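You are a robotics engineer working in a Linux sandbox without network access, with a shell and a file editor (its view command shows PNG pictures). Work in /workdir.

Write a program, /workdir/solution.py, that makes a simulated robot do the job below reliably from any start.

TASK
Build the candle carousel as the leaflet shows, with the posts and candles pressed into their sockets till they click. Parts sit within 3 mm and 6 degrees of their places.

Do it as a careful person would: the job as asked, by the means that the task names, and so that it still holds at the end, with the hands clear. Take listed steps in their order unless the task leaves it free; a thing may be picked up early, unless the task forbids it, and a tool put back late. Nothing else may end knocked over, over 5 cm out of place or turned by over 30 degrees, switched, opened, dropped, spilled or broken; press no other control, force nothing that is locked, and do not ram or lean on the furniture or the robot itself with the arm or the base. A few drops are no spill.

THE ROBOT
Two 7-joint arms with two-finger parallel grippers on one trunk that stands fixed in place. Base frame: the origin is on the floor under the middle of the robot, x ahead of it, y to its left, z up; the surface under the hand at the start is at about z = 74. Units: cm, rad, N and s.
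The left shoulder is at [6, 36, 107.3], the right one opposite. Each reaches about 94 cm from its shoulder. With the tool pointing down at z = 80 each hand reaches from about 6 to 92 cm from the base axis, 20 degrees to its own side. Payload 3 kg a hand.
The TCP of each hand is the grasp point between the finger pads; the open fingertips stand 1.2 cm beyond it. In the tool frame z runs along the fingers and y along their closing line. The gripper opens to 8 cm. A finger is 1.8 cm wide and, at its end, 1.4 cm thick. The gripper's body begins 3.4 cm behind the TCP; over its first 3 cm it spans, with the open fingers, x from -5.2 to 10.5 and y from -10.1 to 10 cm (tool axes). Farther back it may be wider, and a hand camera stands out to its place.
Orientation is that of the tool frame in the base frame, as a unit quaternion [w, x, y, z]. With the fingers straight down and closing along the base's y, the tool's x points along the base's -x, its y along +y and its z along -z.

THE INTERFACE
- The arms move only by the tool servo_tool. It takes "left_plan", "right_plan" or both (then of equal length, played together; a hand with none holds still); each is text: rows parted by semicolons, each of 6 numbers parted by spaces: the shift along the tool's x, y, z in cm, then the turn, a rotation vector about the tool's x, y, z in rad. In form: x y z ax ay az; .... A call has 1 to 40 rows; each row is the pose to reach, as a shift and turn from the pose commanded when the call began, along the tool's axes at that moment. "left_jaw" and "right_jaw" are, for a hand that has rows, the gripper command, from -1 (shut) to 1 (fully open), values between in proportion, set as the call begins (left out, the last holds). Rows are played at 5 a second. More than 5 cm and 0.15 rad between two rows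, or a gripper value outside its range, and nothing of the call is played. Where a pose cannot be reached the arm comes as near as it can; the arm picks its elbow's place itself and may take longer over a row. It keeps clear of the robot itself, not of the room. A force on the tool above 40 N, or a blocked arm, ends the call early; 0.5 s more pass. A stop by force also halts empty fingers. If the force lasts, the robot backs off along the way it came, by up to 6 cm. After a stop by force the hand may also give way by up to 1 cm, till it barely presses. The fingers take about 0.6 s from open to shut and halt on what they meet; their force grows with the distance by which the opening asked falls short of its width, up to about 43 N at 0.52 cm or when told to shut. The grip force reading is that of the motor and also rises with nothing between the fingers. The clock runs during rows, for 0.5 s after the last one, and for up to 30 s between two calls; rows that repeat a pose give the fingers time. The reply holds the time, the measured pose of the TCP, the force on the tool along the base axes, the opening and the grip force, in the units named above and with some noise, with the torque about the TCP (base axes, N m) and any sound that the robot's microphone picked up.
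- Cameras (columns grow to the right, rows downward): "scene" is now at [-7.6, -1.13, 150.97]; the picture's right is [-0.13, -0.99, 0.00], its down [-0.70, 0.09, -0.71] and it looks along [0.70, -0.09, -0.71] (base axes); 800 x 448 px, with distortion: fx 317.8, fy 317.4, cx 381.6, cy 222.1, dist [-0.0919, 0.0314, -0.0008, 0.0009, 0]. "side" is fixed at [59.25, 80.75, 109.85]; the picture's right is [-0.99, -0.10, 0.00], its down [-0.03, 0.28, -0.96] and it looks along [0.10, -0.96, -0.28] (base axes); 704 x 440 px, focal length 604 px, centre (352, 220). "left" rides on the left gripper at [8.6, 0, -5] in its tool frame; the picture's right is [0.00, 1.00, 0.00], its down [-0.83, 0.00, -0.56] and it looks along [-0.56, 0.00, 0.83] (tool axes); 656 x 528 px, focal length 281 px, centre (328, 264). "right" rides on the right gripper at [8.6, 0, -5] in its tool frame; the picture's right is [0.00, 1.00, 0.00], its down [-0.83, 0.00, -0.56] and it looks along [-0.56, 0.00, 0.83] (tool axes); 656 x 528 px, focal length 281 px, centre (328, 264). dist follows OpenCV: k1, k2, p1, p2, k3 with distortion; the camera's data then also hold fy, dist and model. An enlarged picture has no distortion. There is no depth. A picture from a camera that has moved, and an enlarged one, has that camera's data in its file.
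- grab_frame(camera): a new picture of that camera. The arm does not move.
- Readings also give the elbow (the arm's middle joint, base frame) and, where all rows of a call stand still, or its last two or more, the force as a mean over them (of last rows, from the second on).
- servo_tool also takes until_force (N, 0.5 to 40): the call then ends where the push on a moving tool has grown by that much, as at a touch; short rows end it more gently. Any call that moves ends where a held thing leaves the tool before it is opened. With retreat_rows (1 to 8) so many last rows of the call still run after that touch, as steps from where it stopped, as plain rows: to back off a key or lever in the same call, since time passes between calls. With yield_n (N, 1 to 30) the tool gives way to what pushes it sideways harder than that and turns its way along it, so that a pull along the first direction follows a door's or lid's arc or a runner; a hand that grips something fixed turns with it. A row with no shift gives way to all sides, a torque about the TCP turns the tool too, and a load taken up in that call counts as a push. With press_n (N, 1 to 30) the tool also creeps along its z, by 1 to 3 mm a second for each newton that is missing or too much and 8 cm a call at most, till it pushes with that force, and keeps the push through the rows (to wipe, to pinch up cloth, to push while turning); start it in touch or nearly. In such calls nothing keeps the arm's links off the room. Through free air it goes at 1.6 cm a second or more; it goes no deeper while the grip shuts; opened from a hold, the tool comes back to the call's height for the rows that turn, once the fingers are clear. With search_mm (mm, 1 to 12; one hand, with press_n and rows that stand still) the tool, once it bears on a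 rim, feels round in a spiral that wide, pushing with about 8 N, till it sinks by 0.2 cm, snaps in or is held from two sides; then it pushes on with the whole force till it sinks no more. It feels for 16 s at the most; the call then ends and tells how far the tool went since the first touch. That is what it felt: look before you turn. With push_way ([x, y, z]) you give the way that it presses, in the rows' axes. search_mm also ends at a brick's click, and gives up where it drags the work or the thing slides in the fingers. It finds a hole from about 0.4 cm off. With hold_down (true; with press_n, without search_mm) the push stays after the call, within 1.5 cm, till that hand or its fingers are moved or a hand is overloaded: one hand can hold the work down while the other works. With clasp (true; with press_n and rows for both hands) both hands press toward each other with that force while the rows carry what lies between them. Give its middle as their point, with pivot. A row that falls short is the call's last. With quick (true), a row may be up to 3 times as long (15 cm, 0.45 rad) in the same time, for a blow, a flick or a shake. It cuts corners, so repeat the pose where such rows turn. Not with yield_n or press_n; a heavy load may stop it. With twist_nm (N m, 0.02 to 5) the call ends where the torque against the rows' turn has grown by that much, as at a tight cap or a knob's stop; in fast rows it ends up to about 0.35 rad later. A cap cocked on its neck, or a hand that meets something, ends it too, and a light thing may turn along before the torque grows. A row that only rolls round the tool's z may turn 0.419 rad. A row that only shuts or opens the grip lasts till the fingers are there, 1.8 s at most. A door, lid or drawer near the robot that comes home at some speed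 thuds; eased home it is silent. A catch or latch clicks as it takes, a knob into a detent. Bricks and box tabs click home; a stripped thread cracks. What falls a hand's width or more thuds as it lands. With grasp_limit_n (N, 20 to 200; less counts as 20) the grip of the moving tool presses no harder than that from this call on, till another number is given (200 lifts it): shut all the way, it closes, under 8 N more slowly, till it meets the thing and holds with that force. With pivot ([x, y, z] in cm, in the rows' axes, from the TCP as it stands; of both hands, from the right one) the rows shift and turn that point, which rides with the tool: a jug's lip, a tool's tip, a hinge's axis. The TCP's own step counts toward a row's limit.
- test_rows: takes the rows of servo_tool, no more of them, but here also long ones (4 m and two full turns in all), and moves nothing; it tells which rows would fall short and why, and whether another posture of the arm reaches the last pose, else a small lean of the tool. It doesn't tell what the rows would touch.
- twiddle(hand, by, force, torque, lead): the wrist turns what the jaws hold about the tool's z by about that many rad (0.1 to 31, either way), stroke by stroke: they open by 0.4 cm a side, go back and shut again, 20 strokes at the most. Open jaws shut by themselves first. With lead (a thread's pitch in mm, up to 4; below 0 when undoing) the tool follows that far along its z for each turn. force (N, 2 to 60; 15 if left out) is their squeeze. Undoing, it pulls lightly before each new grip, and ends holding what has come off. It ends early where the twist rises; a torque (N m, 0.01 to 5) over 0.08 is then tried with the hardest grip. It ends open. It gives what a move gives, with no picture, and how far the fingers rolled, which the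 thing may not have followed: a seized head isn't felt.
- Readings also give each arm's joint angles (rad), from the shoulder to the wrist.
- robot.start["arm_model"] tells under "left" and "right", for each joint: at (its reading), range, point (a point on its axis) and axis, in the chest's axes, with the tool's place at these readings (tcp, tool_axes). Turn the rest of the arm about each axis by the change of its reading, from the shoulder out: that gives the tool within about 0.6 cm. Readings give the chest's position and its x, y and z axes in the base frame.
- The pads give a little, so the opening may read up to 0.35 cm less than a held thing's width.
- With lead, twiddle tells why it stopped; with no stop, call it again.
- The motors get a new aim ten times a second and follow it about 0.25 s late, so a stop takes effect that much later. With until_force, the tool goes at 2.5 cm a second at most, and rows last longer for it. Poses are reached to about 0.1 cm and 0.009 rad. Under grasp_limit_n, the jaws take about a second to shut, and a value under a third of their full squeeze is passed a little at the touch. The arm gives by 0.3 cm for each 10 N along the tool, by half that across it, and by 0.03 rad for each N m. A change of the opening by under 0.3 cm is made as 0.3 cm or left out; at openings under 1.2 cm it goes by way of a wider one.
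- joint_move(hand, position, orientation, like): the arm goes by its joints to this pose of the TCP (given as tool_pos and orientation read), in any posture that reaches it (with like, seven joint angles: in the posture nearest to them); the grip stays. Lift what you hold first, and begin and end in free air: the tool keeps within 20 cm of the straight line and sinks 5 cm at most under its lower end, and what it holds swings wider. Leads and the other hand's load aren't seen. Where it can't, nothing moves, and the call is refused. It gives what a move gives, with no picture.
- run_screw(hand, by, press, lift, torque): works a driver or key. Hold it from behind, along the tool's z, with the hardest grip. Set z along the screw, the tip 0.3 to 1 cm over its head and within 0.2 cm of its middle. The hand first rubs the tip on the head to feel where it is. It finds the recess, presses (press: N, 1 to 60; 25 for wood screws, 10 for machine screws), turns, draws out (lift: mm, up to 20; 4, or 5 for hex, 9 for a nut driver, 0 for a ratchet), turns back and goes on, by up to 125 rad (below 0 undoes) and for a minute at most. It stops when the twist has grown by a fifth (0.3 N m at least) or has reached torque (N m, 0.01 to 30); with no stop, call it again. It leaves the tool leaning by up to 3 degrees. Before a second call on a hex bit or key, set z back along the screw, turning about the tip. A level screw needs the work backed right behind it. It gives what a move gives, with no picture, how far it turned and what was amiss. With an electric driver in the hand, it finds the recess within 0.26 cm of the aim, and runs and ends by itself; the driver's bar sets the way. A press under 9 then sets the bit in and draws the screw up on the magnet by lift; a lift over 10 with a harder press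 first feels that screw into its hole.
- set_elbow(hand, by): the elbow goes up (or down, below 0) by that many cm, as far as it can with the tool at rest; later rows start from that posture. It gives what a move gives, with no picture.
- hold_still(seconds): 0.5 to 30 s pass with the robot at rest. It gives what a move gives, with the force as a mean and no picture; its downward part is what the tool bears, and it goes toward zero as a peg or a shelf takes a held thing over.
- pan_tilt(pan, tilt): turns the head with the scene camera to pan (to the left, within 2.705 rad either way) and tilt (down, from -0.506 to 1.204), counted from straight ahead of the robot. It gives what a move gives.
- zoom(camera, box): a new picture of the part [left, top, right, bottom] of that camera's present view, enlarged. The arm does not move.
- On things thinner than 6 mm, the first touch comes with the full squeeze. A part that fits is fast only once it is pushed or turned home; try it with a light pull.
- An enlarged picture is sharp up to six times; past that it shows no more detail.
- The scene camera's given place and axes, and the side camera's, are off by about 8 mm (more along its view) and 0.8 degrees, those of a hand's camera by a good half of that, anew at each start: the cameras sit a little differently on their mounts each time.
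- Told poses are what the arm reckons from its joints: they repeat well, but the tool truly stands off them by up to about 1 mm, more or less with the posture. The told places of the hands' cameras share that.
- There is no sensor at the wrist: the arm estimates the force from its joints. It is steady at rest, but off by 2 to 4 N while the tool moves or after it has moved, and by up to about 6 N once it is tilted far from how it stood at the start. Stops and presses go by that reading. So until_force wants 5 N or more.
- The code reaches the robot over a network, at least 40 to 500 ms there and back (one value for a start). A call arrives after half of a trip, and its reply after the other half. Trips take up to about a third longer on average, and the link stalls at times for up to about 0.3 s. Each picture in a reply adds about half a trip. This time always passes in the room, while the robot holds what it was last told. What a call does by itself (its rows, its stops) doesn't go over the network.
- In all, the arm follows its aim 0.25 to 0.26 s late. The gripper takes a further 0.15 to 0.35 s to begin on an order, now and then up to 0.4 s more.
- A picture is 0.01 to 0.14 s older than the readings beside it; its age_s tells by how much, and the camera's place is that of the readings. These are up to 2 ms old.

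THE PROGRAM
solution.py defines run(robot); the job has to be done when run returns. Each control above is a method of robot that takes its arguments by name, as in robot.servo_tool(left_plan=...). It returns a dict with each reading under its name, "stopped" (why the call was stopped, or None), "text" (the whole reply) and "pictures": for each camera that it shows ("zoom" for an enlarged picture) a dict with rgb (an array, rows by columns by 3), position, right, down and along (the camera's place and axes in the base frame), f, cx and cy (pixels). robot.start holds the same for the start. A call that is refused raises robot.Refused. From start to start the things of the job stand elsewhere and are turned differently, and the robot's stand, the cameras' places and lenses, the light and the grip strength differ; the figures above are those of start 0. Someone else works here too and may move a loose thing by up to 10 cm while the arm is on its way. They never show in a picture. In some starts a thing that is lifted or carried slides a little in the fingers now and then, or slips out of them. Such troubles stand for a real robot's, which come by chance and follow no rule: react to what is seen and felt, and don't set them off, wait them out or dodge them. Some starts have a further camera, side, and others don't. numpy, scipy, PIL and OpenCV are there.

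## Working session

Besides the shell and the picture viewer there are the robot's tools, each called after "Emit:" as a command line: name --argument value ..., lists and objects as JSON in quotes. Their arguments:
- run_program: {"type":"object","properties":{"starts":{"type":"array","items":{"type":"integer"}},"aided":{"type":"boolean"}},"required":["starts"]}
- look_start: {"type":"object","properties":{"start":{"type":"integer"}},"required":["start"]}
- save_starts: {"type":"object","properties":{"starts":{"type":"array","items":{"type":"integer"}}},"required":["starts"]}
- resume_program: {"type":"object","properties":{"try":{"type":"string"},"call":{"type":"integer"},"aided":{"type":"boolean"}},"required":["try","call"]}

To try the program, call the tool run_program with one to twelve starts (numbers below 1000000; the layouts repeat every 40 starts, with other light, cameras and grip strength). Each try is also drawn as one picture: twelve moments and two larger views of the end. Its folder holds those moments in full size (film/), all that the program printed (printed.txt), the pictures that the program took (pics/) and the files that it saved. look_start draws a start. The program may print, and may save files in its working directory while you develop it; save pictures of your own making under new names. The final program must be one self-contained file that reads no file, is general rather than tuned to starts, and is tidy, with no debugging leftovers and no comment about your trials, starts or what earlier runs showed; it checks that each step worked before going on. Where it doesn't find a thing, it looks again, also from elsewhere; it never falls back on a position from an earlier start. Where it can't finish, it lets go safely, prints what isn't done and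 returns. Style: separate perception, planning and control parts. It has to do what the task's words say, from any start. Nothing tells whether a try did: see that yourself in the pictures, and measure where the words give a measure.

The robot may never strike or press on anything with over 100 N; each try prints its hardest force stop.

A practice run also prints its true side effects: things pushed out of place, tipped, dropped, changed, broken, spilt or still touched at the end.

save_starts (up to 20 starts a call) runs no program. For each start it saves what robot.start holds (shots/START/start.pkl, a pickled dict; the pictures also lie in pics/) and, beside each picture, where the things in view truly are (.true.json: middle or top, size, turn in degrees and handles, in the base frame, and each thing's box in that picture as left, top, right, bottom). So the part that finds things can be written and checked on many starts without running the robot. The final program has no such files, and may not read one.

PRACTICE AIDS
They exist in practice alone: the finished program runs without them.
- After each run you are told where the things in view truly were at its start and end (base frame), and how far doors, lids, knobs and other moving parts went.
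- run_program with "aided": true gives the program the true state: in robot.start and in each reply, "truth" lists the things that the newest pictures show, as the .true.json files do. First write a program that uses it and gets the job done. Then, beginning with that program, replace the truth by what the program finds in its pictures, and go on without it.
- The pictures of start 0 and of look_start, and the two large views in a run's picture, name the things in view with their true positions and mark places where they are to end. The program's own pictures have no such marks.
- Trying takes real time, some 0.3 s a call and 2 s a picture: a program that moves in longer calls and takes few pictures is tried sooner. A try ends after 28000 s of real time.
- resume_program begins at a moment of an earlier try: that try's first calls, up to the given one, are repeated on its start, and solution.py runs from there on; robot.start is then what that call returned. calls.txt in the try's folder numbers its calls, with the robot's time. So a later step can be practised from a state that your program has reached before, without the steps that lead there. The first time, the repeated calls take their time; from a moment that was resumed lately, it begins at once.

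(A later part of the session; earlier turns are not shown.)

```bash
cd /workdir; cat dev/src/b_solids.py dev/src/d_vision.py
```

```text
# ======================================================================================
# Shapes
# ======================================================================================

class Edges:
    """Sample points on edges, with their tangents and the normals of the two faces that meet."""

    def __init__(self, point, tangent, normal_a, normal_b, colour):
        count = len(point)
        self.point = np.reshape(point, (-1, 3))
        self.tangent, self.normal_a, self.normal_b = (
            np.broadcast_to(v, (count, 3)) for v in (tangent, normal_a, normal_b))
        self.colour = np.broadcast_to(colour, count)

    def fields(self):
        return self.point, self.tangent, self.normal_a, self.normal_b, self.colour

    def take(self, which):
        return Edges(*(field[which] for field in self.fields()))

    def moved(self, frame):
        turn = frame[:3, :3].T
        return Edges(apply(frame, self.point), self.tangent @ turn, self.normal_a @ turn,
                     self.normal_b @ turn, self.colour)

    @staticmethod
    def join(many):
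        many = [NO_EDGES, *many]
        return Edges(*(np.concatenate(field) for field in zip(*(e.fields() for e in many))))


NO_EDGES = Edges(np.zeros((0, 3)), EX, EX, EX, 0)
SAMPLE_STEP = 0.15


def spread(length, step=SAMPLE_STEP, most=40):
    """Evenly spread fractions of a length, clear of its two ends."""
    count = int(np.clip(length / step, 1, most))
    return (np.arange(count) + 0.5) / count


def line_edge(start, end, normal_a, normal_b, colour):
    start, end = np.asarray(start, float), np.asarray(end, float)
    along = spread(np.linalg.norm(end - start))[:, None]
    return Edges(start + along * (end - start), unit(end - start), normal_a, normal_b, colour)


def circle_edge(centre, radius, normal_a, normal_b, colour):
    """A level circle; each normal is given as (radial, vertical)."""
    angle = 2 * math.pi * spread(max(2 * math.pi * radius, 2.4), most=90)
    radial = np.c_[np.cos(angle), np.sin(angle), 0 * angle]
    return Edges(centre + radius * radial, np.cross(EZ, radial),
                 normal_a[0] * radial + normal_a[1] * EZ,
                 normal_b[0] * radial + normal_b[1] * EZ, colour)


class Lathe:
    """A turned solid. Its profile runs in (radius, height) from its foot up and over its top."""
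    CELL = 0.02

    def __init__(self, profile, colour, at=(0, 0)):
        self.profile = np.array(profile, float)
        self.colour = colour
        self.at = np.array([*at, 0.0])
        run = np.diff(self.profile, axis=0)
        self.normals = unit(np.c_[run[:, 1], -run[:, 0]])
        radius, low, high = self.profile[:, 0].max(), *np.sort(self.profile[:, 1])[[0, -1]]
        self.bounds = self.at + [[-radius, -radius, low], [radius, radius, high]]
        cells = np.round((self.profile - [0, low]) / self.CELL).astype(np.int32)
        self.mask = np.zeros(cells.max(0)[::-1] + 2, np.uint8)
        cv2.fillPoly(self.mask, [cells], 1)
        self.corners = Edges.join(
            circle_edge(self.at + z * EZ, r, a, b, colour)
            for (r, z), a, b in zip(self.profile[1:], self.normals, self.normals[1:])
            if a[0] * b[1] - a[1] * b[0] > 0.1 and r > 0.1)

    def contains(self, points):
        local = points - self.at
        column = np.round(np.hypot(local[:, 0], local[:, 1]) / self.CELL).astype(int)
        row = np.round((local[:, 2] - self.bounds[0, 2]) / self.CELL).astype(int)
        return self.mask[np.clip(row, -1, len(self.mask) - 1),
                         np.minimum(column, self.mask.shape[1] - 1)] > 0

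    def edges(self, eye):
        """The corners, and the lines where the curved faces turn away from the eye."""
        found = [self.corners]
        x, y, height = eye - self.at
        for start, end, (out, up) in zip(self.profile, self.profile[1:], self.normals):
            if out < 0.05:
                continue
            cosine = (start[0] - up * (height - start[1]) / out) / max(math.hypot(x, y), 1e-6)
            if abs(cosine) < 1:
                for angle in math.atan2(y, x) + math.acos(cosine) * np.array([-1, 1]):
                    radial = np.array([math.cos(angle), math.sin(angle), 0])
                    normal = out * radial + up * EZ
                    ends = [self.at + r * radial + z * EZ for r, z in (start, end)]
                    found.append(line_edge(*ends, normal, normal, self.colour))
        return Edges.join(found)

    def surface(self, step):
        points = []
        for start, end in zip(self.profile, self.profile[1:]):
            for share in np.r_[0, spread(np.linalg.norm(end - start), step)]:
                r, z = start + share * (end - start)
                angle = 2 * math.pi * spread(2 * math.pi * r, min(step, r + 0.01), most=90)
                points.append(self.at + np.c_[r * np.cos(angle), r * np.sin(angle), z + 0 * angle])
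        return np.concatenate(points)


class Block:
    """A convex solid, given by its corners."""

    def __init__(self, corners, colour):
        corners = np.array(corners, float)
        hull = ConvexHull(corners)
        self.colour = colour
        self.triangles = corners[hull.simplices]
        self.planes = np.unique(hull.equations.round(6), axis=0)
        self.bounds = np.array([corners.min(0), corners.max(0)])
        normals = hull.equations[:, :3]
        self.corners = Edges.join(
            line_edge(*corners[np.delete(hull.simplices[face], side)], normals[face],
                      normals[other], colour)
            for face, others in enumerate(hull.neighbors) for side, other in enumerate(others)
            if face < other and normals[face] @ normals[other] < 0.995)

    @staticmethod
    def box(xs, ys, zs, colour):
        return Block(list(itertools.product(xs, ys, zs)), colour)

    def distance(self, points):
        """A lower bound of each point's distance from the solid, below zero inside it."""
        return (points @ self.planes[:, :3].T + self.planes[:, 3]).max(-1)

    def contains(self, points):
        return self.distance(points) < 0

    def edges(self, eye):
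        return self.corners

    def surface(self, step):
        points = []
        for a, b, c in self.triangles:
            count = math.ceil(max(np.linalg.norm(b - a), np.linalg.norm(c - a)) / step)
            i, j = np.triu_indices(count + 1)
            points.append(a + np.outer(i, b - a) / count + np.outer(count - j, c - a) / count)
        return np.concatenate(points)


def thinned(points, step):
    return points[np.unique(np.floor(points / step), axis=0, return_index=True)[1]]


class Shape:
    """Solids, the rims of holes in them, and solids that take up room but give no usable edges."""

    def __init__(self, solids, rims=(), plain=(), step=0.4):
        self.drawn = list(solids)
        self.solids = [*solids, *plain]
        self.rims = Edges.join(rims)
        self.cloud = thinned(np.concatenate([s.surface(step) for s in self.solids]), step)
        low = np.min([s.bounds[0] for s in self.solids], axis=0)
        high = np.max([s.bounds[1] for s in self.solids], axis=0)
        self.bounds = np.array([low, high])
        self.middle = (low + high) / 2
        self.radius = np.linalg.norm(high - low) / 2

    def edges(self, eye):
        return Edges.join([self.rims, *(solid.edges(eye) for solid in self.drawn)])

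    def hides(self, points, eye):
        """Which of the points lie behind the shape as seen from the eye."""
        hidden = np.zeros(len(points), bool)
        length = np.linalg.norm(eye - points, axis=1)
        way = (eye - points) / length[:, None]
        way[np.abs(way) < 1e-9] = 1e-9
        for solid in self.solids:
            low, high = (solid.bounds[:, None] - points) / way
            enter = np.maximum(np.minimum(low, high).max(1), 0.12)
            leave = np.minimum(np.maximum(low, high).min(1), length)
            rays = np.flatnonzero((enter < leave) & ~hidden)
            if len(rays):
                along = enter[rays, None] + np.outer(leave[rays] - enter[rays], spread(2.4))
                probes = points[rays, None] + along[..., None] * way[rays, None]
                hidden[rays] = solid.contains(probes.reshape(-1, 3)).reshape(len(rays), -1).any(1)
        return hidden


class Thing:
    """A shape at a pose in the base frame."""

    def __init__(self, name, shape, at):
        self.name, self.shape, self.at = name, shape, at

    def point(self, *local):
        return apply(self.at, local)

    @property
    def middle(self):
        return apply(self.at, self.shape.middle)

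    @property
    def cloud(self):
        return apply(self.at, self.shape.cloud)

    def hides(self, points, eye):
        back = inv(self.at)
        return self.shape.hides(apply(back, points), apply(back, eye))


# ======================================================================================
# Perception
# ======================================================================================

def ramp(value, low, high):
    return np.clip((value - low) / (high - low), 0, 1)


def likeness(rgb):
    """For white-balanced pixels, how much each looks like each of the colours, from 0 to 1."""
    logs = np.log(np.maximum(rgb, 0) + 4)
    red, blue = logs[..., 0] - logs[..., 1], logs[..., 2] - logs[..., 1]
    warm = ramp(red, 0.0, 0.1) * ramp(-red, -0.65, -0.5)
    walnut = ramp(red + 0.45 * blue, 0.11, 0.18) * ramp(-rgb[..., 1], -125, -100)
    like = {
        WOOD: warm * ramp(-blue, 0.13, 0.23) * (1 - walnut) * ramp(blue, -1.0, -0.75),
        WALNUT: warm * ramp(red, 0.12, 0.2) * walnut,
        BRASS: warm * ramp(-blue, 0.4, 0.65),
        RED: ramp(red, 0.45, 0.7),
        GREEN: ramp(-red, 0.12, 0.28) * ramp(-blue, 0.0, 0.15),
        BLACK: ramp(-rgb.max(-1), -100, -75),
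        GREY: ramp(-np.hypot(red, blue), -0.2, -0.12),
    }
    return np.stack([like[colour] for colour in sorted(like)], -1).astype(np.float32)


class View:
    """An undistorted, white-balanced picture and the pose of its camera."""

    def __init__(self, picture, fix=np.eye(4), white=128.0):
        axes = np.c_[picture["right"], picture["down"], picture["along"]]
        self.at = pose(picture["position"], Rotation.from_matrix(axes).as_matrix()) @ fix
        self.focal = float(picture["f"])
        self.centre = np.array([picture["cx"], picture["cy"]]) - 0.5
        self.rgb = (picture["rgb"] * (128 / np.asarray(white))).astype(np.float32)
        self.size = np.array(self.rgb.shape[1::-1])
        self._maps = {}

    @property
    def eye(self):
        return self.at[:3, 3]

    def project(self, points):
        """Pixel coordinates and depths."""
        local = (points - self.eye) @ self.at[:3, :3]
        depth = np.maximum(local[..., 2], 0.1)
        return self.centre + self.focal * local[..., :2] / depth[..., None], depth

    def shows(self, pixels, margin=0):
        return ((pixels >= margin) & (pixels <= self.size - 1 - margin)).all(-1)

    def sample(self, pixels):
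        """Colours at a two-dimensional array of pixel coordinates."""
        return cv2.remap(self.rgb, pixels.astype(np.float32), None, cv2.INTER_LINEAR,
                         borderMode=cv2.BORDER_REPLICATE)

    def like(self, pixels, colour, blur):
        """How much the picture, blurred by so many pixels, shows the colour at the pixels."""
        level = max(0, round(2 * math.log2(max(blur, 0.7) / 0.7)))
        if level not in self._maps:
            maps = likeness(cv2.GaussianBlur(self.rgb, (0, 0), 0.6))
            maps = cv2.GaussianBlur(maps, (0, 0), 0.7 * 2 ** (level / 2))
            self._maps[level] = np.pad(maps, ((0, 1), (0, 1), (0, 0)))
        cell = np.clip(np.round(pixels), -1, self.size).astype(int)
        return self._maps[level][cell[..., 1], cell[..., 0], colour]


def visible_edges(view, thing, blockers=(), most=450):
    """The thing's edges that the view shows, and which of them are outlines rather than creases."""
    edges = thing.shape.edges(apply(inv(thing.at), view.eye)).moved(thing.at)
    way = unit(view.eye - edges.point)
    facing = np.sort([(way * edges.normal_a).sum(1), (way * edges.normal_b).sum(1)], axis=0)
    outline = facing[0] < 0.02
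    sharp = (edges.normal_a * edges.normal_b).sum(1) < 0.75
    usable = (facing[1] > -0.02) & (outline | sharp)
    usable &= np.abs((way * edges.tangent).sum(1)) < 0.97
    chosen = np.flatnonzero(usable & view.shows(view.project(edges.point)[0], 4))
    if len(chosen) > most:
        chosen = chosen[np.linspace(0, len(chosen) - 1, most).astype(int)]
    lifted = edges.point + 0.06 * unit(edges.normal_a + edges.normal_b)
    for blocker in {thing: None, **dict.fromkeys(blockers)}:
        chosen = chosen[~blocker.hides(lifted[chosen], view.eye)]
    return edges.take(chosen), outline[chosen]


def across_edges(view, edges):
    """Unit vectors square to each edge and to the line of sight, pointing off the solid."""
    across = unit(np.cross(edges.tangent, view.eye - edges.point))
    outward = (across * (edges.normal_a + edges.normal_b)).sum(1)
    return across * np.where(outward < 0, -1, 1)[:, None]


def match_poses(view, shape, poses, margin, blockers=(), most=160):
    """Scores from -1 to 1 for poses of like orientation: the shape's colours inside its outline
    and other colours outside."""
    sample = Thing("", shape, poses[len(poses) // 2])
    edges, outline = visible_edges(view, sample, blockers, most=3 * most)
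    if outline.sum() < 8:
        return np.zeros(len(poses))
    edges = edges.take(np.flatnonzero(outline)[::max(1, outline.sum() // most)])
    weight = np.bincount(edges.colour)[edges.colour] ** -0.5
    blur = 0.6 * margin * view.focal / view.project(sample.middle)[1]
    scores = np.zeros(len(poses))
    for side in (-1, 1):
        local = apply(inv(sample.at), edges.point + side * margin * across_edges(view, edges))
        points = np.einsum("pij,nj->pni", poses[:, :3, :3], local) + poses[:, None, :3, 3]
        scores -= side * view.like(view.project(points)[0], edges.colour, blur) @ weight
    return scores / weight.sum()


class Freedom:
    """Six unknowns of a fit: a shift and a turn that move things or views together.

    Each rider comes with the frame that the unknowns are counted in. The sigmas tell how far
    each unknown is expected to be from zero."""

    def __init__(self, sigmas, *riders):
        self.sigmas = np.maximum(sigmas, 1e-5)
        self.riders = {rider: inv(rider.at) @ frame for rider, frame in riders}
        self.total = np.eye(4)

    @property
    def value(self):
        return np.r_[self.total[:3, 3], rotvec(self.total)]

    def step(self, change):
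        motion = pose(change[:3], rot(change[3:]))
        self.total = self.total @ motion
        for rider, offset in self.riders.items():
            rider.at = rider.at @ offset @ motion @ inv(offset)

    def effect(self, rider, points, gradient):
        """How the unknowns change the measurements that have these gradients at these points."""
        if rider not in self.riders:
            return np.zeros((len(points), 6))
        frame = rider.at @ self.riders[rider]
        moment = np.cross(points - frame[:3, 3], gradient)
        return np.hstack([gradient @ frame[:3, :3], moment @ frame[:3, :3]])


class EdgeSearch:
    """The colour steps found along short lines across the edges of one thing in one view."""

    def __init__(self, view, thing, blockers, reach):
        self.view, self.thing = view, thing
        edges, self.outline = visible_edges(view, thing, blockers)
        self.count = len(edges.point)
        if not self.count:
            return
        self.points = edges.point
        self.pixels, depth = view.project(edges.point)
        self.scale = float(np.median(view.focal / depth))
        along = unit(view.project(edges.point + 0.01 * edges.tangent)[0] - self.pixels)
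        self.across = along[:, ::-1] * [1, -1]
        outward = view.project(edges.point + 0.01 * across_edges(view, edges))[0] - self.pixels
        self.across *= np.where((outward * self.across).sum(1) < 0, -1, 1)[:, None]
        inward = -((self.pixels - view.centre) * self.across).sum(1) / view.focal
        self.gradient = (np.c_[self.across, inward] @ view.at[:3, :3].T
                         * (view.focal / depth)[:, None])
        self.noise = math.hypot(0.45, 0.012 * self.scale)
        self._find_steps(along, edges.colour, int(np.clip(reach * self.scale, 4, 70)))

    def _find_steps(self, along, colour, reach):
        offsets = np.arange(-reach - 3, reach + 4)
        lines = self.pixels[:, None] + offsets[:, None] * self.across[:, None]
        profile = sum(self.view.sample(lines + 1.3 * k * along[:, None]) for k in (-1, 0, 1)) / 3
        profile = cv2.GaussianBlur(profile, (5, 1), 0.8)
        slope = np.gradient(profile, axis=1)
        level = cv2.blur(profile.mean(2), (7, 1)) + 20
        strength = np.hypot(slope.mean(2), 2.5 * slope.std(2)) / level
        before, middle, after = strength[:, 2:-4], strength[:, 3:-3], strength[:, 4:-2]
        like = likeness(profile)
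        like[..., [WOOD, WALNUT, BRASS]] += 0.5 * like[..., [WOOD, WALNUT, BRASS]].max(-1)[..., None]
        like = np.minimum(like[np.arange(self.count), :, colour], 1)
        inside, outside = like[:, :-6], like[:, 6:]
        fitting = np.where(self.outline[:, None], (0.1 + 0.9 * inside) * (1 - 0.6 * outside),
                           0.1 + 0.4 * np.maximum(inside, outside))
        peak = (middle > before) & (middle >= after) & self.view.shows(lines[:, 3:-3], 2)
        self.weights = peak * fitting * middle ** 2 / (middle ** 2 + 0.035 ** 2)
        bend = np.minimum(before + after - 2 * middle, -1e-9)
        self.places = offsets[3:-3] + np.clip(0.5 * (before - after) / bend, -0.5, 0.5)

    def pull(self, expected, width):
        """Where the steps near the expected offsets lie, and how sure each of them is."""
        near = self.weights * np.exp(-0.5 * ((self.places - expected[:, None]) / width) ** 2)
        total = near.sum(1) + 1e-9
        return (near * self.places).sum(1) / total, total ** 2 / (total ** 2 + 0.12 ** 2)

    def support(self):
        """The share of the outline that has a step right where it should."""
        if not self.count or not self.outline.any():
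            return 0.0
        return float(self.pull(np.zeros(self.count), 2 * self.noise)[1][self.outline].mean())


def fit_edges(views, things, freedoms, blockers=(), reach=0.5):
    """Moves the freedoms' riders till the things' edges lie on the pictures' colour steps.

    Returns the searches of the last round and the covariance of the unknowns."""
    prior = np.concatenate([freedom.sigmas for freedom in freedoms]) ** -2
    normal = np.diag(prior)
    for span in (reach, max(reach / 2.5, 0.1), 0.1, 0):
        searches = [EdgeSearch(view, thing, [*things, *blockers], span)
                    for view in views for thing in things]
        searches = [search for search in searches if search.count >= 6]
        if not span:
            break
        jacobians = [np.hstack([f.effect(s.thing, s.points, s.gradient)
                                - f.effect(s.view, s.points, s.gradient) for f in freedoms])
                     for s in searches]
        so_far = np.concatenate([freedom.value for freedom in freedoms])
        change = np.zeros(len(prior))
        for share in np.repeat(0.5 * 0.62 ** np.arange(5), 2):
            normal, right = np.diag(prior), -prior * so_far
            for search, jacobian in zip(searches, jacobians):
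                width = max(share * span * search.scale, 1.6 * search.noise)
                target, sure = search.pull(jacobian @ change, width)
                weight = sure * min(1, 40 / search.count) / (search.noise ** 2 + (width / 4) ** 2)
                normal += jacobian.T @ (weight[:, None] * jacobian)
                right += jacobian.T @ (weight * target)
            change = np.linalg.solve(normal, right)
        for freedom, part in zip(freedoms, change.reshape(-1, 6)):
            freedom.step(part)
    return searches, np.linalg.inv(normal)
```

```bash
cd /workdir; cat dev/src/f_kin.py dev/lib1.py dev/dims.py; cat dev/d2.py
```

```text
class Chain:
    """The joints of one arm."""
    ELBOW, SWIVEL, ROLL = 3, 2, 6
    STRETCHED = 0.47    # the elbow's reading when the arm is straight

    def __init__(self, model, chest):
        self.zero = np.array(model["at"])
        self.low, self.high = np.array(model["range"]).T
        self.points = apply(chest, model["point"])
        self.axes = unit(model["axis"]) @ chest[:3, :3].T
        self.tool = chest @ pose(model["tcp"], np.array(model["tool_axes"]).T)

    def forward(self, joints):
        """The tool's pose, and a point and the direction of each joint's axis."""
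        turn, shift = np.eye(3), np.zeros(3)
        points, axes = np.empty((7, 3)), np.empty((7, 3))
        for i, change in enumerate(joints - self.zero):
            points[i], axes[i] = turn @ self.points[i] + shift, turn @ self.axes[i]
            turn = turn @ rot(self.axes[i] * change)
            shift = points[i] - turn @ self.points[i]
        return pose(shift, turn) @ self.tool, points, axes

    def solve(self, goal, seed):
        """Joint angles near the seed that reach the goal, whatever the limits; None if too far."""
        joints = np.array(seed, float)
        for _ in range(30):
            tool, points, axes = self.forward(joints)
            error = np.r_[(goal[:3, 3] - tool[:3, 3]) / 30,
                          cv2.Rodrigues(goal[:3, :3] @ tool[:3, :3].T)[0].ravel()]
            size = np.linalg.norm(error)
            if size < 1e-3:
                return joints
            jacobian = np.vstack([np.cross(axes, tool[:3, 3] - points).T / 30, axes.T])
            jacobian[:, self.SWIVEL] *= 0.1
            step = jacobian.T @ np.linalg.solve(jacobian @ jacobian.T + 1e-4 * np.eye(6), error)
            step[self.SWIVEL] *= 0.1
            joints += step * min(1, 0.5 / np.abs(step).max())
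            joints[self.ELBOW] = max(joints[self.ELBOW], self.STRETCHED + 0.02)
        return None

    def room(self, joints):
        """How far the joints are from their limits and the arm from being straight."""
        if joints is None:
            return -1.0
        return min((joints - self.low).min(), (self.high - joints).min(),
                   joints[self.ELBOW] - self.STRETCHED)


def route(start, goal, long_way=False):
    """The straight way between two tool poses as a function of 0..1, with its length and turn."""
    tip = swing(start[:3, 2], goal[:3, 2])
    twist = yaw_of((rot(tip) @ start[:3, :3]).T @ goal[:3, :3])
    if long_way:
        twist -= math.copysign(2 * math.pi, twist)
    shift = goal[:3, 3] - start[:3, 3]

    def at(share):
        return pose(start[:3, 3] + share * shift,
                    rot(share * tip) @ start[:3, :3] @ rot(share * twist * EZ))

    return at, np.linalg.norm(shift), np.linalg.norm(tip) + abs(twist)


import pickle
from PIL import Image
CAM=pose((8.65,0,-5.07),np.array([[0,1,0],[-.8261,0,-.5635],[-.5635,0,.8261]]).T)
class B:
    def __init__(s,robot):
        s.r=robot; s.last=robot.start
        chest=pose(robot.start['chest position'],np.array(robot.start['chest axes']).T)
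        s.ch={h:Chain(robot.start['arm_model'][h],chest) for h in('left','right')}
    def pose(s,h):
        q=s.last[h+'_orientation']; return pose(s.last[h+'_tool_pos'],Rotation.from_quat([*q[1:],q[0]]).as_matrix())
    def q(s,h): return np.array(s.last[h+'_joint angles'])
    def call(s,name,**k):
        r=getattr(s.r,name)(**k)
        if 'left_tool_pos' in r: s.last=r
        return r
    def go(s,h,G,step=3.5,astep=0.13,jaw=None,hold=1,**k):
        best=None
        for lw in(False,True):
            at,L,A=route(s.pose(h),G,lw); q=s.q(h); room=9
            for u in np.linspace(0,1,9)[1:]:
                q=s.ch[h].solve(at(u),q); room=min(room,s.ch[h].room(q))
                if q is None: break
            if best is None or (room>best[0] and best[0]<0.03): best=(room,at,L,A,q)
            if room>0.03: break
        room,at,L,A,q=best
        n=max(1,math.ceil(L/step),math.ceil(A/astep)); P=[at((i+1)/n) for i in range(n)]+[G]*hold
        while P:
            m=20 if A>2.6 else 40; C,P=P[:m],P[m:]; S=inv(s.pose(h))
            rows=[np.r_[(S@T)[:3,3],rotvec(S@T)] for T in C]
            a={h+'_plan':';'.join(' '.join('%.4f'%v for v in r) for r in rows)}
            if jaw is not None: a[h+'_jaw']=jaw
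            r=s.call('servo_tool',**a,**k)
        T=s.pose(h)
        print(h[0],np.round(G[:3,3],1),'e',np.round(T[:3,3]-G[:3,3],2),np.round(rotvec(T@inv(G))/DEG,1),'room %.2f'%room,'q',np.round(s.q(h),2),'dq',None if q is None else np.round(s.q(h)-q,2),'F',r[h+'_ft_force'],'gap',r[h+'_finger_gap'],r['stopped'] or '')
        ex=[l for l in r['text'].split('\n') if not l.startswith(('t:','left_','right_','chest','head','left joints','right joints'))]
        if ex: print('   TEXT',ex)
        return r
    def mv(s,h,p,yaw,tilt=0,**k): return s.go(h,pose(p,tool_axes(yaw*DEG,tilt*DEG)),**k)
    def jaw(s,h,j,**k): return s.go(h,s.pose(h),jaw=j,hold=5,**k)
    def keep(s,r,p,h,name):
        Image.fromarray(p['rgb']).save(name+'.png')
        pickle.dump(dict(p,tools={k:s.pose(k) for k in('left','right')},gaps={k:s.last[k+'_finger_gap'] for k in('left','right')},cam=h,truth=r.get('truth')),open(name+'.pkl','wb'))
    def grab(s,h,name):
        r=s.call('grab_frame',camera=h); p=r['pictures'][h]; s.keep(r,p,h,name); return p
    def zoom(s,h,X,rad,name):
        if h in('left','right'):
            C=s.pose(h)@CAM; rt,dn,al,c=C[:3].T; f,cx,cy,W,H=280.6,328,264,656,528
        else:
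            P=s.r.start['pictures'][h]; c,al,dn,rt,f,cx,cy=[P[k] for k in('position','along','down','right','f','cx','cy')]; H,W=P['rgb'].shape[:2]
        v=np.array(X)-c; z=v@al; u=cx+f*(v@rt)/z; w=cy+f*(v@dn)/z; hh=min(f*rad/z,H/2); hw=hh*W/H
        u=np.clip(u,hw,W-hw); w=np.clip(w,hh,H-hh)
        r=s.call('zoom',camera=h,box=[float(u-hw),float(w-hh),float(u+hw),float(w+hh)]); p=r['pictures']['zoom']; s.keep(r,p,h,name); return p
    def look(s,h,X,dist,yaw,tilt,**k):
        R=tool_axes(yaw*DEG,tilt*DEG); p=np.array(X)-R@CAM[:3,2]*dist-R@CAM[:3,3]
        return s.go(h,pose(p,R),**k)
import sys,pickle,glob
exec(open('/workdir/dev/src/a_geom.py').read()); exec(open('/workdir/dev/src/b_solids.py').read())
WOOD,WALNUT,BRASS,RED,GREEN,BLACK,GREY=range(7)
exec(open('/workdir/dev/src/d_vision.py').read())
from scipy.spatial import cKDTree
np.set_printoptions(suppress=True,precision=3,linewidth=200)
WH={'left':np.array([120,112,107.]),'right':np.array([135,120,110.])}
FIX={'left':np.eye(4),'right':np.eye(4)}
try: FIX=pickle.load(open('/workdir/dev/fix0.pkl','rb'))
except: pass
def load(n,run='005_start0',fix=True):
    p=pickle.load(open(f'/workdir/runs/{run}/{n}.pkl','rb')); v=View(p,FIX.get(p['cam'],np.eye(4)) if fix else np.eye(4),WH.get(p['cam'],128.)); v.p=p; v.name=n; return v
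def overlay(views,things,out,blockers=(),nc=3,sc=1):
    ims=[]
    for v in views:
        im=cv2.resize(np.clip(v.rgb,0,255).astype(np.uint8)[...,::-1].copy(),None,fx=sc,fy=sc,interpolation=cv2.INTER_CUBIC)
        for t in things:
            e,o=visible_edges(v,t,[*things,*blockers],most=3000)
            for (x,y),k in zip(v.project(e.point)[0],o): cv2.circle(im,(int(((x+.5)*sc-.5)*16),int(((y+.5)*sc-.5)*16)),14,(255,255,0) if k else (255,0,0),-1,cv2.LINE_AA,4)
        ims.append(im)
    h=max(i.shape[0] for i in ims); w=max(i.shape[1] for i in ims); nc=min(nc,len(ims))
    M=np.zeros((h*((len(ims)+nc-1)//nc),w*nc,3),np.uint8)
    for k,i in enumerate(ims): M[k//nc*h:k//nc*h+i.shape[0],k%nc*w:k%nc*w+i.shape[1]]=i
    cv2.imwrite(out,M)
def fitdims(build,P,free,pairs,freedoms,blockers=(),spans=(0.3,0.2,0.12,0.1,0.08),sig=0.3):
    """pairs: (view,thing)"""
    P=dict(P); P0=dict(P)
    things=list({t:0 for v,t in pairs})
    for span in spans:
        sh=build(P)
        for t in things: t.shape=sh
        S=[EdgeSearch(v,t,[*things,*(blockers(v) if callable(blockers) else blockers)],span) for v,t in pairs]; S=[s for s in S if s.count>5]
        alts=[build({**P,k:P[k]+0.01}) for k in free]
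        J=[]
        for s in S:
            cols=[f.effect(s.thing,s.points,s.gradient)-f.effect(s.view,s.points,s.gradient) for f in freedoms]
            eye=apply(inv(s.thing.at),s.view.eye); loc=apply(inv(s.thing.at),s.points); g=s.gradient@s.thing.at[:3,:3]
            e0=sh.edges(eye); i0=cKDTree(e0.point).query(loc)[1]; key=np.c_[loc,e0.tangent[i0]*0,e0.normal_a[i0]*.05+e0.normal_b[i0]*.05,np.abs(e0.tangent[i0])*.1]
            for a in alts:
                e=a.edges(eye); i=cKDTree(np.c_[e.point,e.tangent*0,e.normal_a*.05+e.normal_b*.05,np.abs(e.tangent)*.1]).query(key)[1]
                d=e.point[i]-loc; tm=unit(e.tangent[i]+np.sign((e.tangent[i]*e0.tangent[i0]).sum(1))[:,None]*e0.tangent[i0]); d-=tm*(d*tm).sum(1)[:,None]
                d[np.linalg.norm(d,axis=1)>0.06]=0
                cols.append(((d*g).sum(1)/0.01)[:,None])
            J.append(np.hstack(cols))
        prior=np.r_[np.concatenate([f.sigmas for f in freedoms]),np.full(len(free),sig)]**-2.
        sofar=np.r_[np.concatenate([f.value for f in freedoms]),[P[k]-P0[k] for k in free]]
        ch=np.zeros(len(prior))
        for share in np.repeat(0.5*0.62**np.arange(5),3):
            N=np.diag(prior); r=-prior*sofar
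            for s,j in zip(S,J):
                w=max(share*span*s.scale,1.6*s.noise); t,su=s.pull(j@ch,w); wt=su*min(1,100/s.count)/(s.noise**2+(w/4)**2)
                N+=j.T@(wt[:,None]*j); r+=j.T@(wt*t)
            ch=np.linalg.solve(N,r)
        for f,c in zip(freedoms,ch[:6*len(freedoms)].reshape(-1,6)): f.step(c)
        for k,c in zip(free,ch[6*len(freedoms):]): P[k]+=c
    sd=np.sqrt(np.diag(np.linalg.inv(N)))[6*len(freedoms):]
    print(' '.join(f'{k}={P[k]:.3f}({s:.3f})' for k,s in zip(free,sd)),'support',[round(s.support(),2) for s in S])
    sh=build(P)
    for t in things: t.shape=sh
    return P
def nuis(views,a=0.04,b=0.001): return [Freedom([a]*3+[b]*3,(v,v.at)) for v in views]
def cup(r,rc,ri,z0,z1,ch,col,at): return Lathe([(ri,z0),(r,z0),(r,z1),(rc,z1),(ri,z1-ch),(ri,z0)],col,at)
def base(P):
    H=P['H']
    S=[Lathe([(0,0),(P["R"]-.1,0),(P["R"],P["f0"]),(P["R"],H-P["f1"]),(P["R"]-.15,H),(0,H)],WALNUT),Lathe([(P['dr'],H),(P['dr'],P['dz']),(0.3,P['dz']),(0,P['dz'])],BRASS),Lathe([(P['pr'],P['dz']),(P['pr'],3.3),(0.15,P['pz']),(0,P['pz'])],BRASS)]
    S+=[cup(P['wr'],P['wc'],P['wi'],H,P['wz'],P['wh'],WOOD,(s*P['wx'],0)) for s in(-1,1)]
    S+=[cup(P['br'],P['bc'],P['bi'],H,P['bz'],P['bh'],BRASS,(s*P['bx'],t*P['by'])) for s in(-1,1) for t in(-1,1)]
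    return Shape(S,step=3)
PB=dict(R=10.78,f0=0.1,f1=0.15,H=2.0,dr=1.4,dz=2.5,pr=0.3,pz=3.6,wr=1.2,wc=.87,wi=.72,wz=3.35,wh=.15,wx=7.6,br=.95,bc=.78,bi=.63,bz=3.35,bh=.15,bx=5.0,by=7.3)
def tt(P):
    H=P['H']
    S=[Lathe([(0,0),(P['R'],0),(P['R'],H),(0,H)],WOOD),Lathe([(0.3,H),(P['hr'],H),(P['hr'],P['hz']),(P['hc'],P['hz']),(P['hi'],P['hz']-P['hh']),(P['hi'],H)],WOOD)]
    S+=[cup(P['rr'],P['rc'],P['ri'],H,P['rz'],P['rh'],RED,(0,s*P['ry'])) for s in(-1,1)]
    return Shape(S,step=3)
PT=dict(R=5.4,H=1.0,hr=1.1,hz=3.0,hc=.8,hi=.27,hh=.6,rr=1.35,rc=1.2,ri=1.08,rz=1.5,rh=.12,ry=3.6)
def tree(P):
    return Shape([Lathe([(0,0),(P['tr'],0),(P['tr'],P['z1'])],WALNUT),Lathe([(0,P['z1']),(P['r1'],P['z1']),(P['r1'],P['z2']),(P['n1'],P['z3']),(P['r2'],P['z3']+.001),(P['r2'],P['z4']),(P['n2'],P['z5']),(P['r3'],P['z5']+.001),(P['r3'],P['z6']),(P['n3'],P['z7']),(0,P['z7'])],GREEN)],step=3)
PTR=dict(tr=1.0,z1=1.6,r1=1.6,z2=2.1,n1=.85,z3=3.0,r2=1.25,z4=3.5,n2=.6,z5=4.3,r3=.85,z6=4.9,n3=.15,z7=6.2)
def candle(P):
    return Shape([Lathe([(0,0),(P['r']-.1,0),(P['r'],P['c']),(P['r'],P['z1']),(P['n'],P['z2']),(0,P['z2'])],RED)],step=3)
PC=dict(r=.6,c=.12,z1=5.4,n=.2,z2=6.4)
def post(P):
    return Shape([Lathe([(0,0),(P['r']-.12,0),(P['r'],P['c']),(P['r'],P['z1']),(P['t'],P['z1']),(P['t'],P['z2']),(P['n'],P['z3']),(0,P['z3'])],WOOD)],step=3)
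PP=dict(r=.7,c=.15,z1=13.6,t=.4,z2=14.85,n=.22,z3=15.2)
def square(c,yaw,h,col):
    R=rot(EZ*yaw); out=[]
    for k in range(4):
        Q=R@rot(EZ*k*math.pi/2); out.append(line_edge(c+Q@[h,-h,0],c+Q@[h,h,0],EZ,-Q[:,0],col))
    return out
def spindle(P):
    rims=[e for k in range(6) for e in square(np.array([P['hr']*math.cos(k*math.pi/3),P['hr']*math.sin(k*math.pi/3),P['z2']]),k*math.pi/3,P['hs'],WOOD)]
    return Shape([Lathe([(0,0),(.06,0),(P['r'],P['c']),(P['r'],P['z1'])],BRASS),Lathe([(0,P['z1']),(P['R'],P['z1']),(P['R'],P['z2']),(0,P['z2'])],WOOD),Lathe([(0,P['z2']),(P['k'],P['z2']),(P['k'],P['z3']),(P['n'],P['z4']),(0,P['z4'])],RED)],rims,step=3)
PS=dict(r=.225,c=.35,z1=15.5,R=3.1,z2=17.1,k=.65,z3=18.5,n=.3,z4=19.1,hr=2.2,hs=.33)
def bar(P):
    return Shape([Block.box([-P['L'],P['L']],[-P['W'],P['W']],[0,P['H']],RED)],[circle_edge(np.array([x,0,P['H']]),r,(0,1),(-1,0),RED) for x,r in((-P['x'],P['r']),(0,P['m']),(P['x'],P['r']))],step=3)
PBAR=dict(L=9.2,W=1.1,H=1.2,x=7.6,r=.45,m=.28)
def loose(t,a=.3,b=.03,c=.05): return Freedom([a,a,a,b,b,c],(t,pose(t.middle,t.at[:3,:3])))
def ontable(t,a=.3): return Freedom([a,a,.02,1e-4,1e-4,.05],(t,t.at))
exec(open('/workdir/dev/dims.py').read())
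V=[load('tt_a'),load('tt_c'),load('tt_b','003_start0'),load('tt_a','003_start0')]
t=Thing('tt',tt(PT),flat(64.8,21.4,74,-77*DEG)); F=[ontable(t)]+nuis(V); fit_edges(V,[t],F)
fitdims(tt,PT,list(PT),[(v,t) for v in V],F); print(F[0].value); overlay(V[:3],[t],'view/a1.png')
V=[load('tree_a'),load('tree_b','003_start0'),load('candle_b','003_start0')]
T=[Thing('t',tree(PTR),flat(*p,74)) for p in((76.9,24.6),(78.5,19.4))]; F=[ontable(t,.05) for t in T]+nuis(V)
fitdims(tree,PTR,list(PTR),[(v,t) for v in V for t in T],F); print([f.value for f in F[:2]]); overlay(V,T,'view/a2.png')
V=[load('hub_a'),load('hub_b'),load('hub_a','003_start0'),load('hub_b','003_start0')]
t=Thing('s',spindle(PS),flat(89.1,12.4,74.8,-90*DEG)); F=[loose(t,.1,.02)]+nuis(V)
overlay(V[:3],[t],'view/a3.png')
```

View /workdir/start0/pics/000_scene.png

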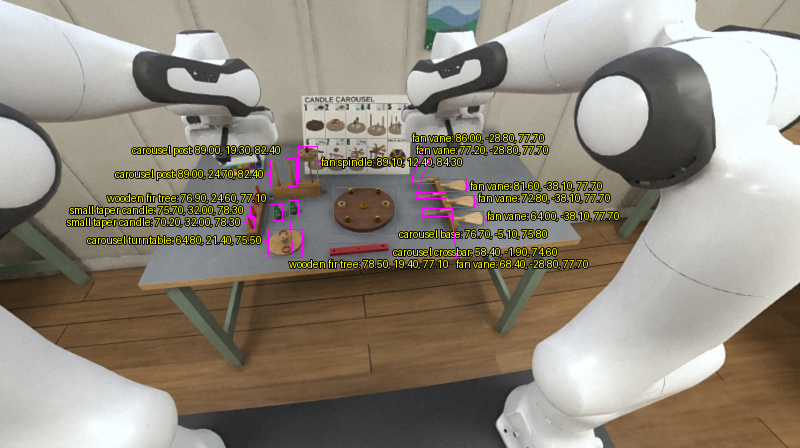

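```bash
cd /workdir; ls runs/005_start0 runs/004_start0 runs/003_start0 | grep -v pkl | tr '\n' ' '; cat dev/m.py; cat dev/e3.py
```

```text
runs/003_start0: bar_a.png base_a.png base_az.png base_bz.png base_side.png calls.txt candle_b.png csock_b.png film film.png hub_a.png hub_b.png pics pin_b.png post_b.png printed.txt rack_b.png sock_b.png solution.py tree_b.png tt_a.png tt_b.png vane_a.png vane_az.png vane_bz.png vane_cz.png vane_dz.png  runs/004_start0: bar_held.png bar_pre.png base_held.png calls.txt film film.png fing_all.png fing_c.png fing_l.png fing_r.png leaf_a.png leaf_all.png leaf_b.png pics printed.txt rack_side.png solution.py sp_closed.png sp_held.png sp_pre.png sp_tip.png sp_tip_side.png vane_closed.png vane_held.png vane_held_z.png vane_obs.png vane_obs2.png vane_obs3.png vane_pre.png  runs/005_start0: bar_obs.png cal_left_0.png cal_left_1.png cal_left_2.png cal_left_3.png cal_left_4.png cal_left_5.png cal_right_0.png cal_right_1.png cal_right_2.png cal_right_3.png cal_right_4.png cal_right_5.png calls.txt candle_a.png candle_held.png candle_held_z.png candle_obs.png fc_left.png fc_right.png film film.png fl_left.png fl_right.png fr_left.png fr_right.png hand_a.png hand_b.png hand_c.png hub_a.png hub_b.png over.png pics post_held.png post_held_z.png post_obs.png post_obs2.png printed.txt racks_a.png racks_b.png racks_c.png racks_d.png scene_raw.png solution.py tree_a.png tt_a.png tt_c.png tt_held.png tt_under.png vane_a.png vane_all.png vane_b.png vane_c.png vane_closed.png vane_held.png vane_held_z.png vane_obs.png vane_obs2.png vane_obs3.png vane_obs4.png vane_obs5.png vane_pre.png import sys
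from PIL import Image, ImageDraw
out=sys.argv[1]; nc=int(sys.argv[2]); fs=sys.argv[3:]
import os
sc=float(os.environ.get('SC',1))
ims=[Image.open(f).convert('RGB') for f in fs]
ims=[i.resize((int(i.width*sc),int(i.height*sc)),Image.LANCZOS) for i in ims]
w=max(i.width for i in ims); h=max(i.height for i in ims)
M=Image.new('RGB',(w*nc,h*((len(ims)+nc-1)//nc)))
for k,(i,f) in enumerate(zip(ims,fs)):
    ImageDraw.Draw(i).text((4,4),f.split('/')[-1],fill=(255,255,0))
    M.paste(i,((k%nc)*w,(k//nc)*h))
M.save(out)
def run(robot):
    b=B(robot)
    b.mv('right',[62,-40,105],0); b.mv('left',[62,40,105],0)
    b.zoom('scene',[75,0,76],30,'over'); b.grab('scene','scene_raw')
    b.mv('right',[58.4,-1.9,90],90,jaw=0); b.mv('right',[58.4,-1.9,75.45],90,step=2); b.jaw('right',-1)
    b.mv('right',[58.4,-1.9,90],90); b.mv('right',[65,-10,96],90)
    b.look('left',[65,-5,95],24,-50,50); b.zoom('left',[65,-6,95.5],7,'bar_obs'); b.zoom('left',[65,-10,101],10,'hand_a')
    b.mv('left',[62,40,105],0)
    b.mv('right',[62,-55,88],90); b.mv('right',[62,-55,75.5],90,step=2); b.jaw('right',0); b.mv('right',[62,-55,90],90)
    a=np.radians(-97); c=np.array([76.7,-5.1]); s=c+7.6*np.array([np.cos(a),np.sin(a)])
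    b.mv('right',[*s,90],83); b.mv('right',[*s,77.5],83,step=2); b.jaw('right',-1)
    a=np.radians(-35); c=np.array([65,-2]); s=c+7.6*np.array([np.cos(a),np.sin(a)])
    b.mv('right',[*s,77.5],145,step=1,astep=0.06); b.jaw('right',0); b.mv('right',[*s,92],145,jaw=0)
    X=[65,-2,76.5]
    for h in('right','left'):
        b.jaw(h,1)
        for i,(yaw,tilt) in enumerate([(0,0),(0,25),(0,-20),(90,0),(-90,0),(170 if h=='right' else -170,0)] if h=='right' else [(0,0),(0,25),(0,-20),(-90,0),(-170,0),(70,0)]):
            b.look(h,X,27,yaw,tilt); b.zoom(h,X,11.5,f'cal_{h}_{i}')
        p=b.pose(h); b.zoom(h,apply(p,[0,-4.3,.3]),1.8,f'fl_{h}'); b.zoom(h,apply(p,[0,4.3,.3]),1.8,f'fr_{h}')
        b.jaw(h,-1); b.zoom(h,apply(p,[0,0,.3]),1.8,f'fc_{h}'); b.jaw(h,1)
        if h=='right': b.mv(h,[62,-40,105],0)
    X=[64.8,21.4,75.5]
    b.look('left',X,22,0,-30); b.zoom('left',X,6.5,'tt_a')
    b.look('left',X,22,-90,20); b.zoom('left',X,6,'tt_c')
    b.look('left',[77.7,22,77],22,0,20); b.zoom('left',[77.7,22,77],4.5,'tree_a'); b.grab('left','racks_a')
    b.look('left',[75,32,79],24,25,25); b.zoom('left',[70.2,32,79],4.5,'candle_a'); b.grab('left','racks_b')
    b.mv('left',[72,25,104],0,0); b.mv('left',[82,25,104],0,0); b.grab('left','racks_c')
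    # candle
    b.mv('left',[70.2,32,90],0,15,jaw=-0.2); b.mv('left',[70.2,32,79.5],0,15,step=2); b.jaw('left',-1); b.mv('left',[70.2,32,84],0,15,step=1)
    b.mv('left',[68,10,100],-20,15); b.grab('left','candle_held'); b.zoom('left',[68,10,97],3,'candle_held_z')
    b.look('right',[68,10,98],22,45,52); b.zoom('right',[68,10,98.5],4,'candle_obs'); b.zoom('right',[68,10,104],10,'hand_b')
    b.mv('left',[68,10,100],-45,0); b.zoom('right',[66,12,104],10,'hand_c')
    b.mv('left',[70.2,32,86],0,15); b.mv('left',[70.2,32,79.5],0,15,step=1,until_force=6); b.jaw('left',-0.2); b.mv('left',[70.2,32,100],0,15)
    # post
    b.mv('left',[89,24.7,95],-8,25); b.mv('left',[89,24.7,87],-8,25,step=2); b.jaw('left',-1); b.mv('left',[89,24.7,93],-8,25,step=1)
    b.mv('left',[80,24.7,104],-8,25); b.mv('left',[68,10,104],-20,25); b.grab('left','post_held'); b.zoom('left',[68,10,93],2.5,'post_held_z'); b.zoom('right',[68,10,93],2.5,'post_obs');  b.zoom('right',[68,10,99.5],8.5,'post_obs2')
    b.mv('left',[80,24.7,104],-8,25); b.mv('left',[89,24.7,93],-8,25); b.mv('left',[89,24.7,87],-8,25,step=1,until_force=6); b.jaw('left',-0.2); b.mv('left',[87,24.7,96],-8,25)
    b.mv('right',[62,-35,105],0)
    # turntable
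    b.mv('left',[64.8,21.4,96],-77); b.mv('left',[64.8,21.4,76.5],-77,step=2,jaw=0); b.jaw('left',-1); b.mv('left',[64.8,21.4,90],-77); b.grab('left','tt_held')
    b.mv('left',[68,10,100],-77+20,0); b.mv('left',[74,5,100],-57,50)
    b.look('right',[74,5,100],24,50,55); b.zoom('right',[74.5,4,99],6,'tt_under')
    b.mv('right',[62,-35,105],0)
    b.mv('left',[64.8,21.4,90],-77); b.mv('left',[64.8,21.4,76.5],-77,step=2); b.jaw('left',0); b.mv('left',[64.8,21.4,100],-77)
    # vane
    b.look('right',[68,-33.5,77.5],24,0,-25); b.zoom('right',[68,-33.5,77.5],9,'vane_a'); b.grab('right','vane_all')
    b.look('right',[68.4,-31,78],20,-90,15); b.zoom('right',[68.4,-29,77.7],5,'vane_b')
    b.look('right',[64,-37,78],20,90,15); b.zoom('right',[64,-38,77.7],5,'vane_c')
    b.mv('right',[64,-35.6,90],-90,jaw=-0.4); b.grab('right','vane_pre')
    b.mv('right',[64,-35.6,78.7],-90,step=2); b.jaw('right',-1); b.grab('right','vane_closed')
    b.mv('right',[64,-35.6,82],-90,step=0.5); b.mv('right',[64,-35.6,92],-90); b.grab('right','vane_held')
    b.zoom('right',apply(b.pose('right'),[1.5,0,1]),2.2,'vane_held_z')
    b.mv('right',[68,-12,98],-90)
    b.look('left',[68,-11,97.5],24,-50,54); b.zoom('left',[68,-14.5,97.5],5,'vane_obs'); b.zoom('left',[68,-10,97],2,'vane_obs2')
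    b.mv('right',[68,-12,98],-60); b.zoom('left',[68.5,-13.5,97.5],4,'vane_obs3')
    b.mv('right',[68,-12,98],30); b.zoom('left',[69.5,-11,97.5],5,'vane_obs4'); b.zoom('left',[66.5,-13,97],2,'vane_obs5')
    b.mv('right',[64,-35.6,95],-90); b.mv('right',[64,-35.6,82],-90); b.mv('right',[64,-35.6,78.7],-90,step=0.5,until_force=6); b.jaw('right',-0.4); b.mv('right',[64,-35.6,95],-90)
    b.mv('left',[70,20,104],-15); b.look('left',[89.1,12.4,92],20,-15,15); b.zoom('left',[89.1,12.4,92],4,'hub_a')
    b.look('left',[89.1,12.4,92],22,-45,40); b.zoom('left',[89.1,12.4,91],5,'hub_b'); b.grab('left','racks_d')
```

```bash
cd /workdir; SC=0.75 python3 dev/m.py view/a.png 4 runs/005_start0/{vane_a,vane_b,vane_c,vane_held,vane_held_z,vane_obs,vane_obs2,vane_obs3,vane_obs4,vane_obs5,vane_pre,vane_closed}.png
```

```text
(no output)
```

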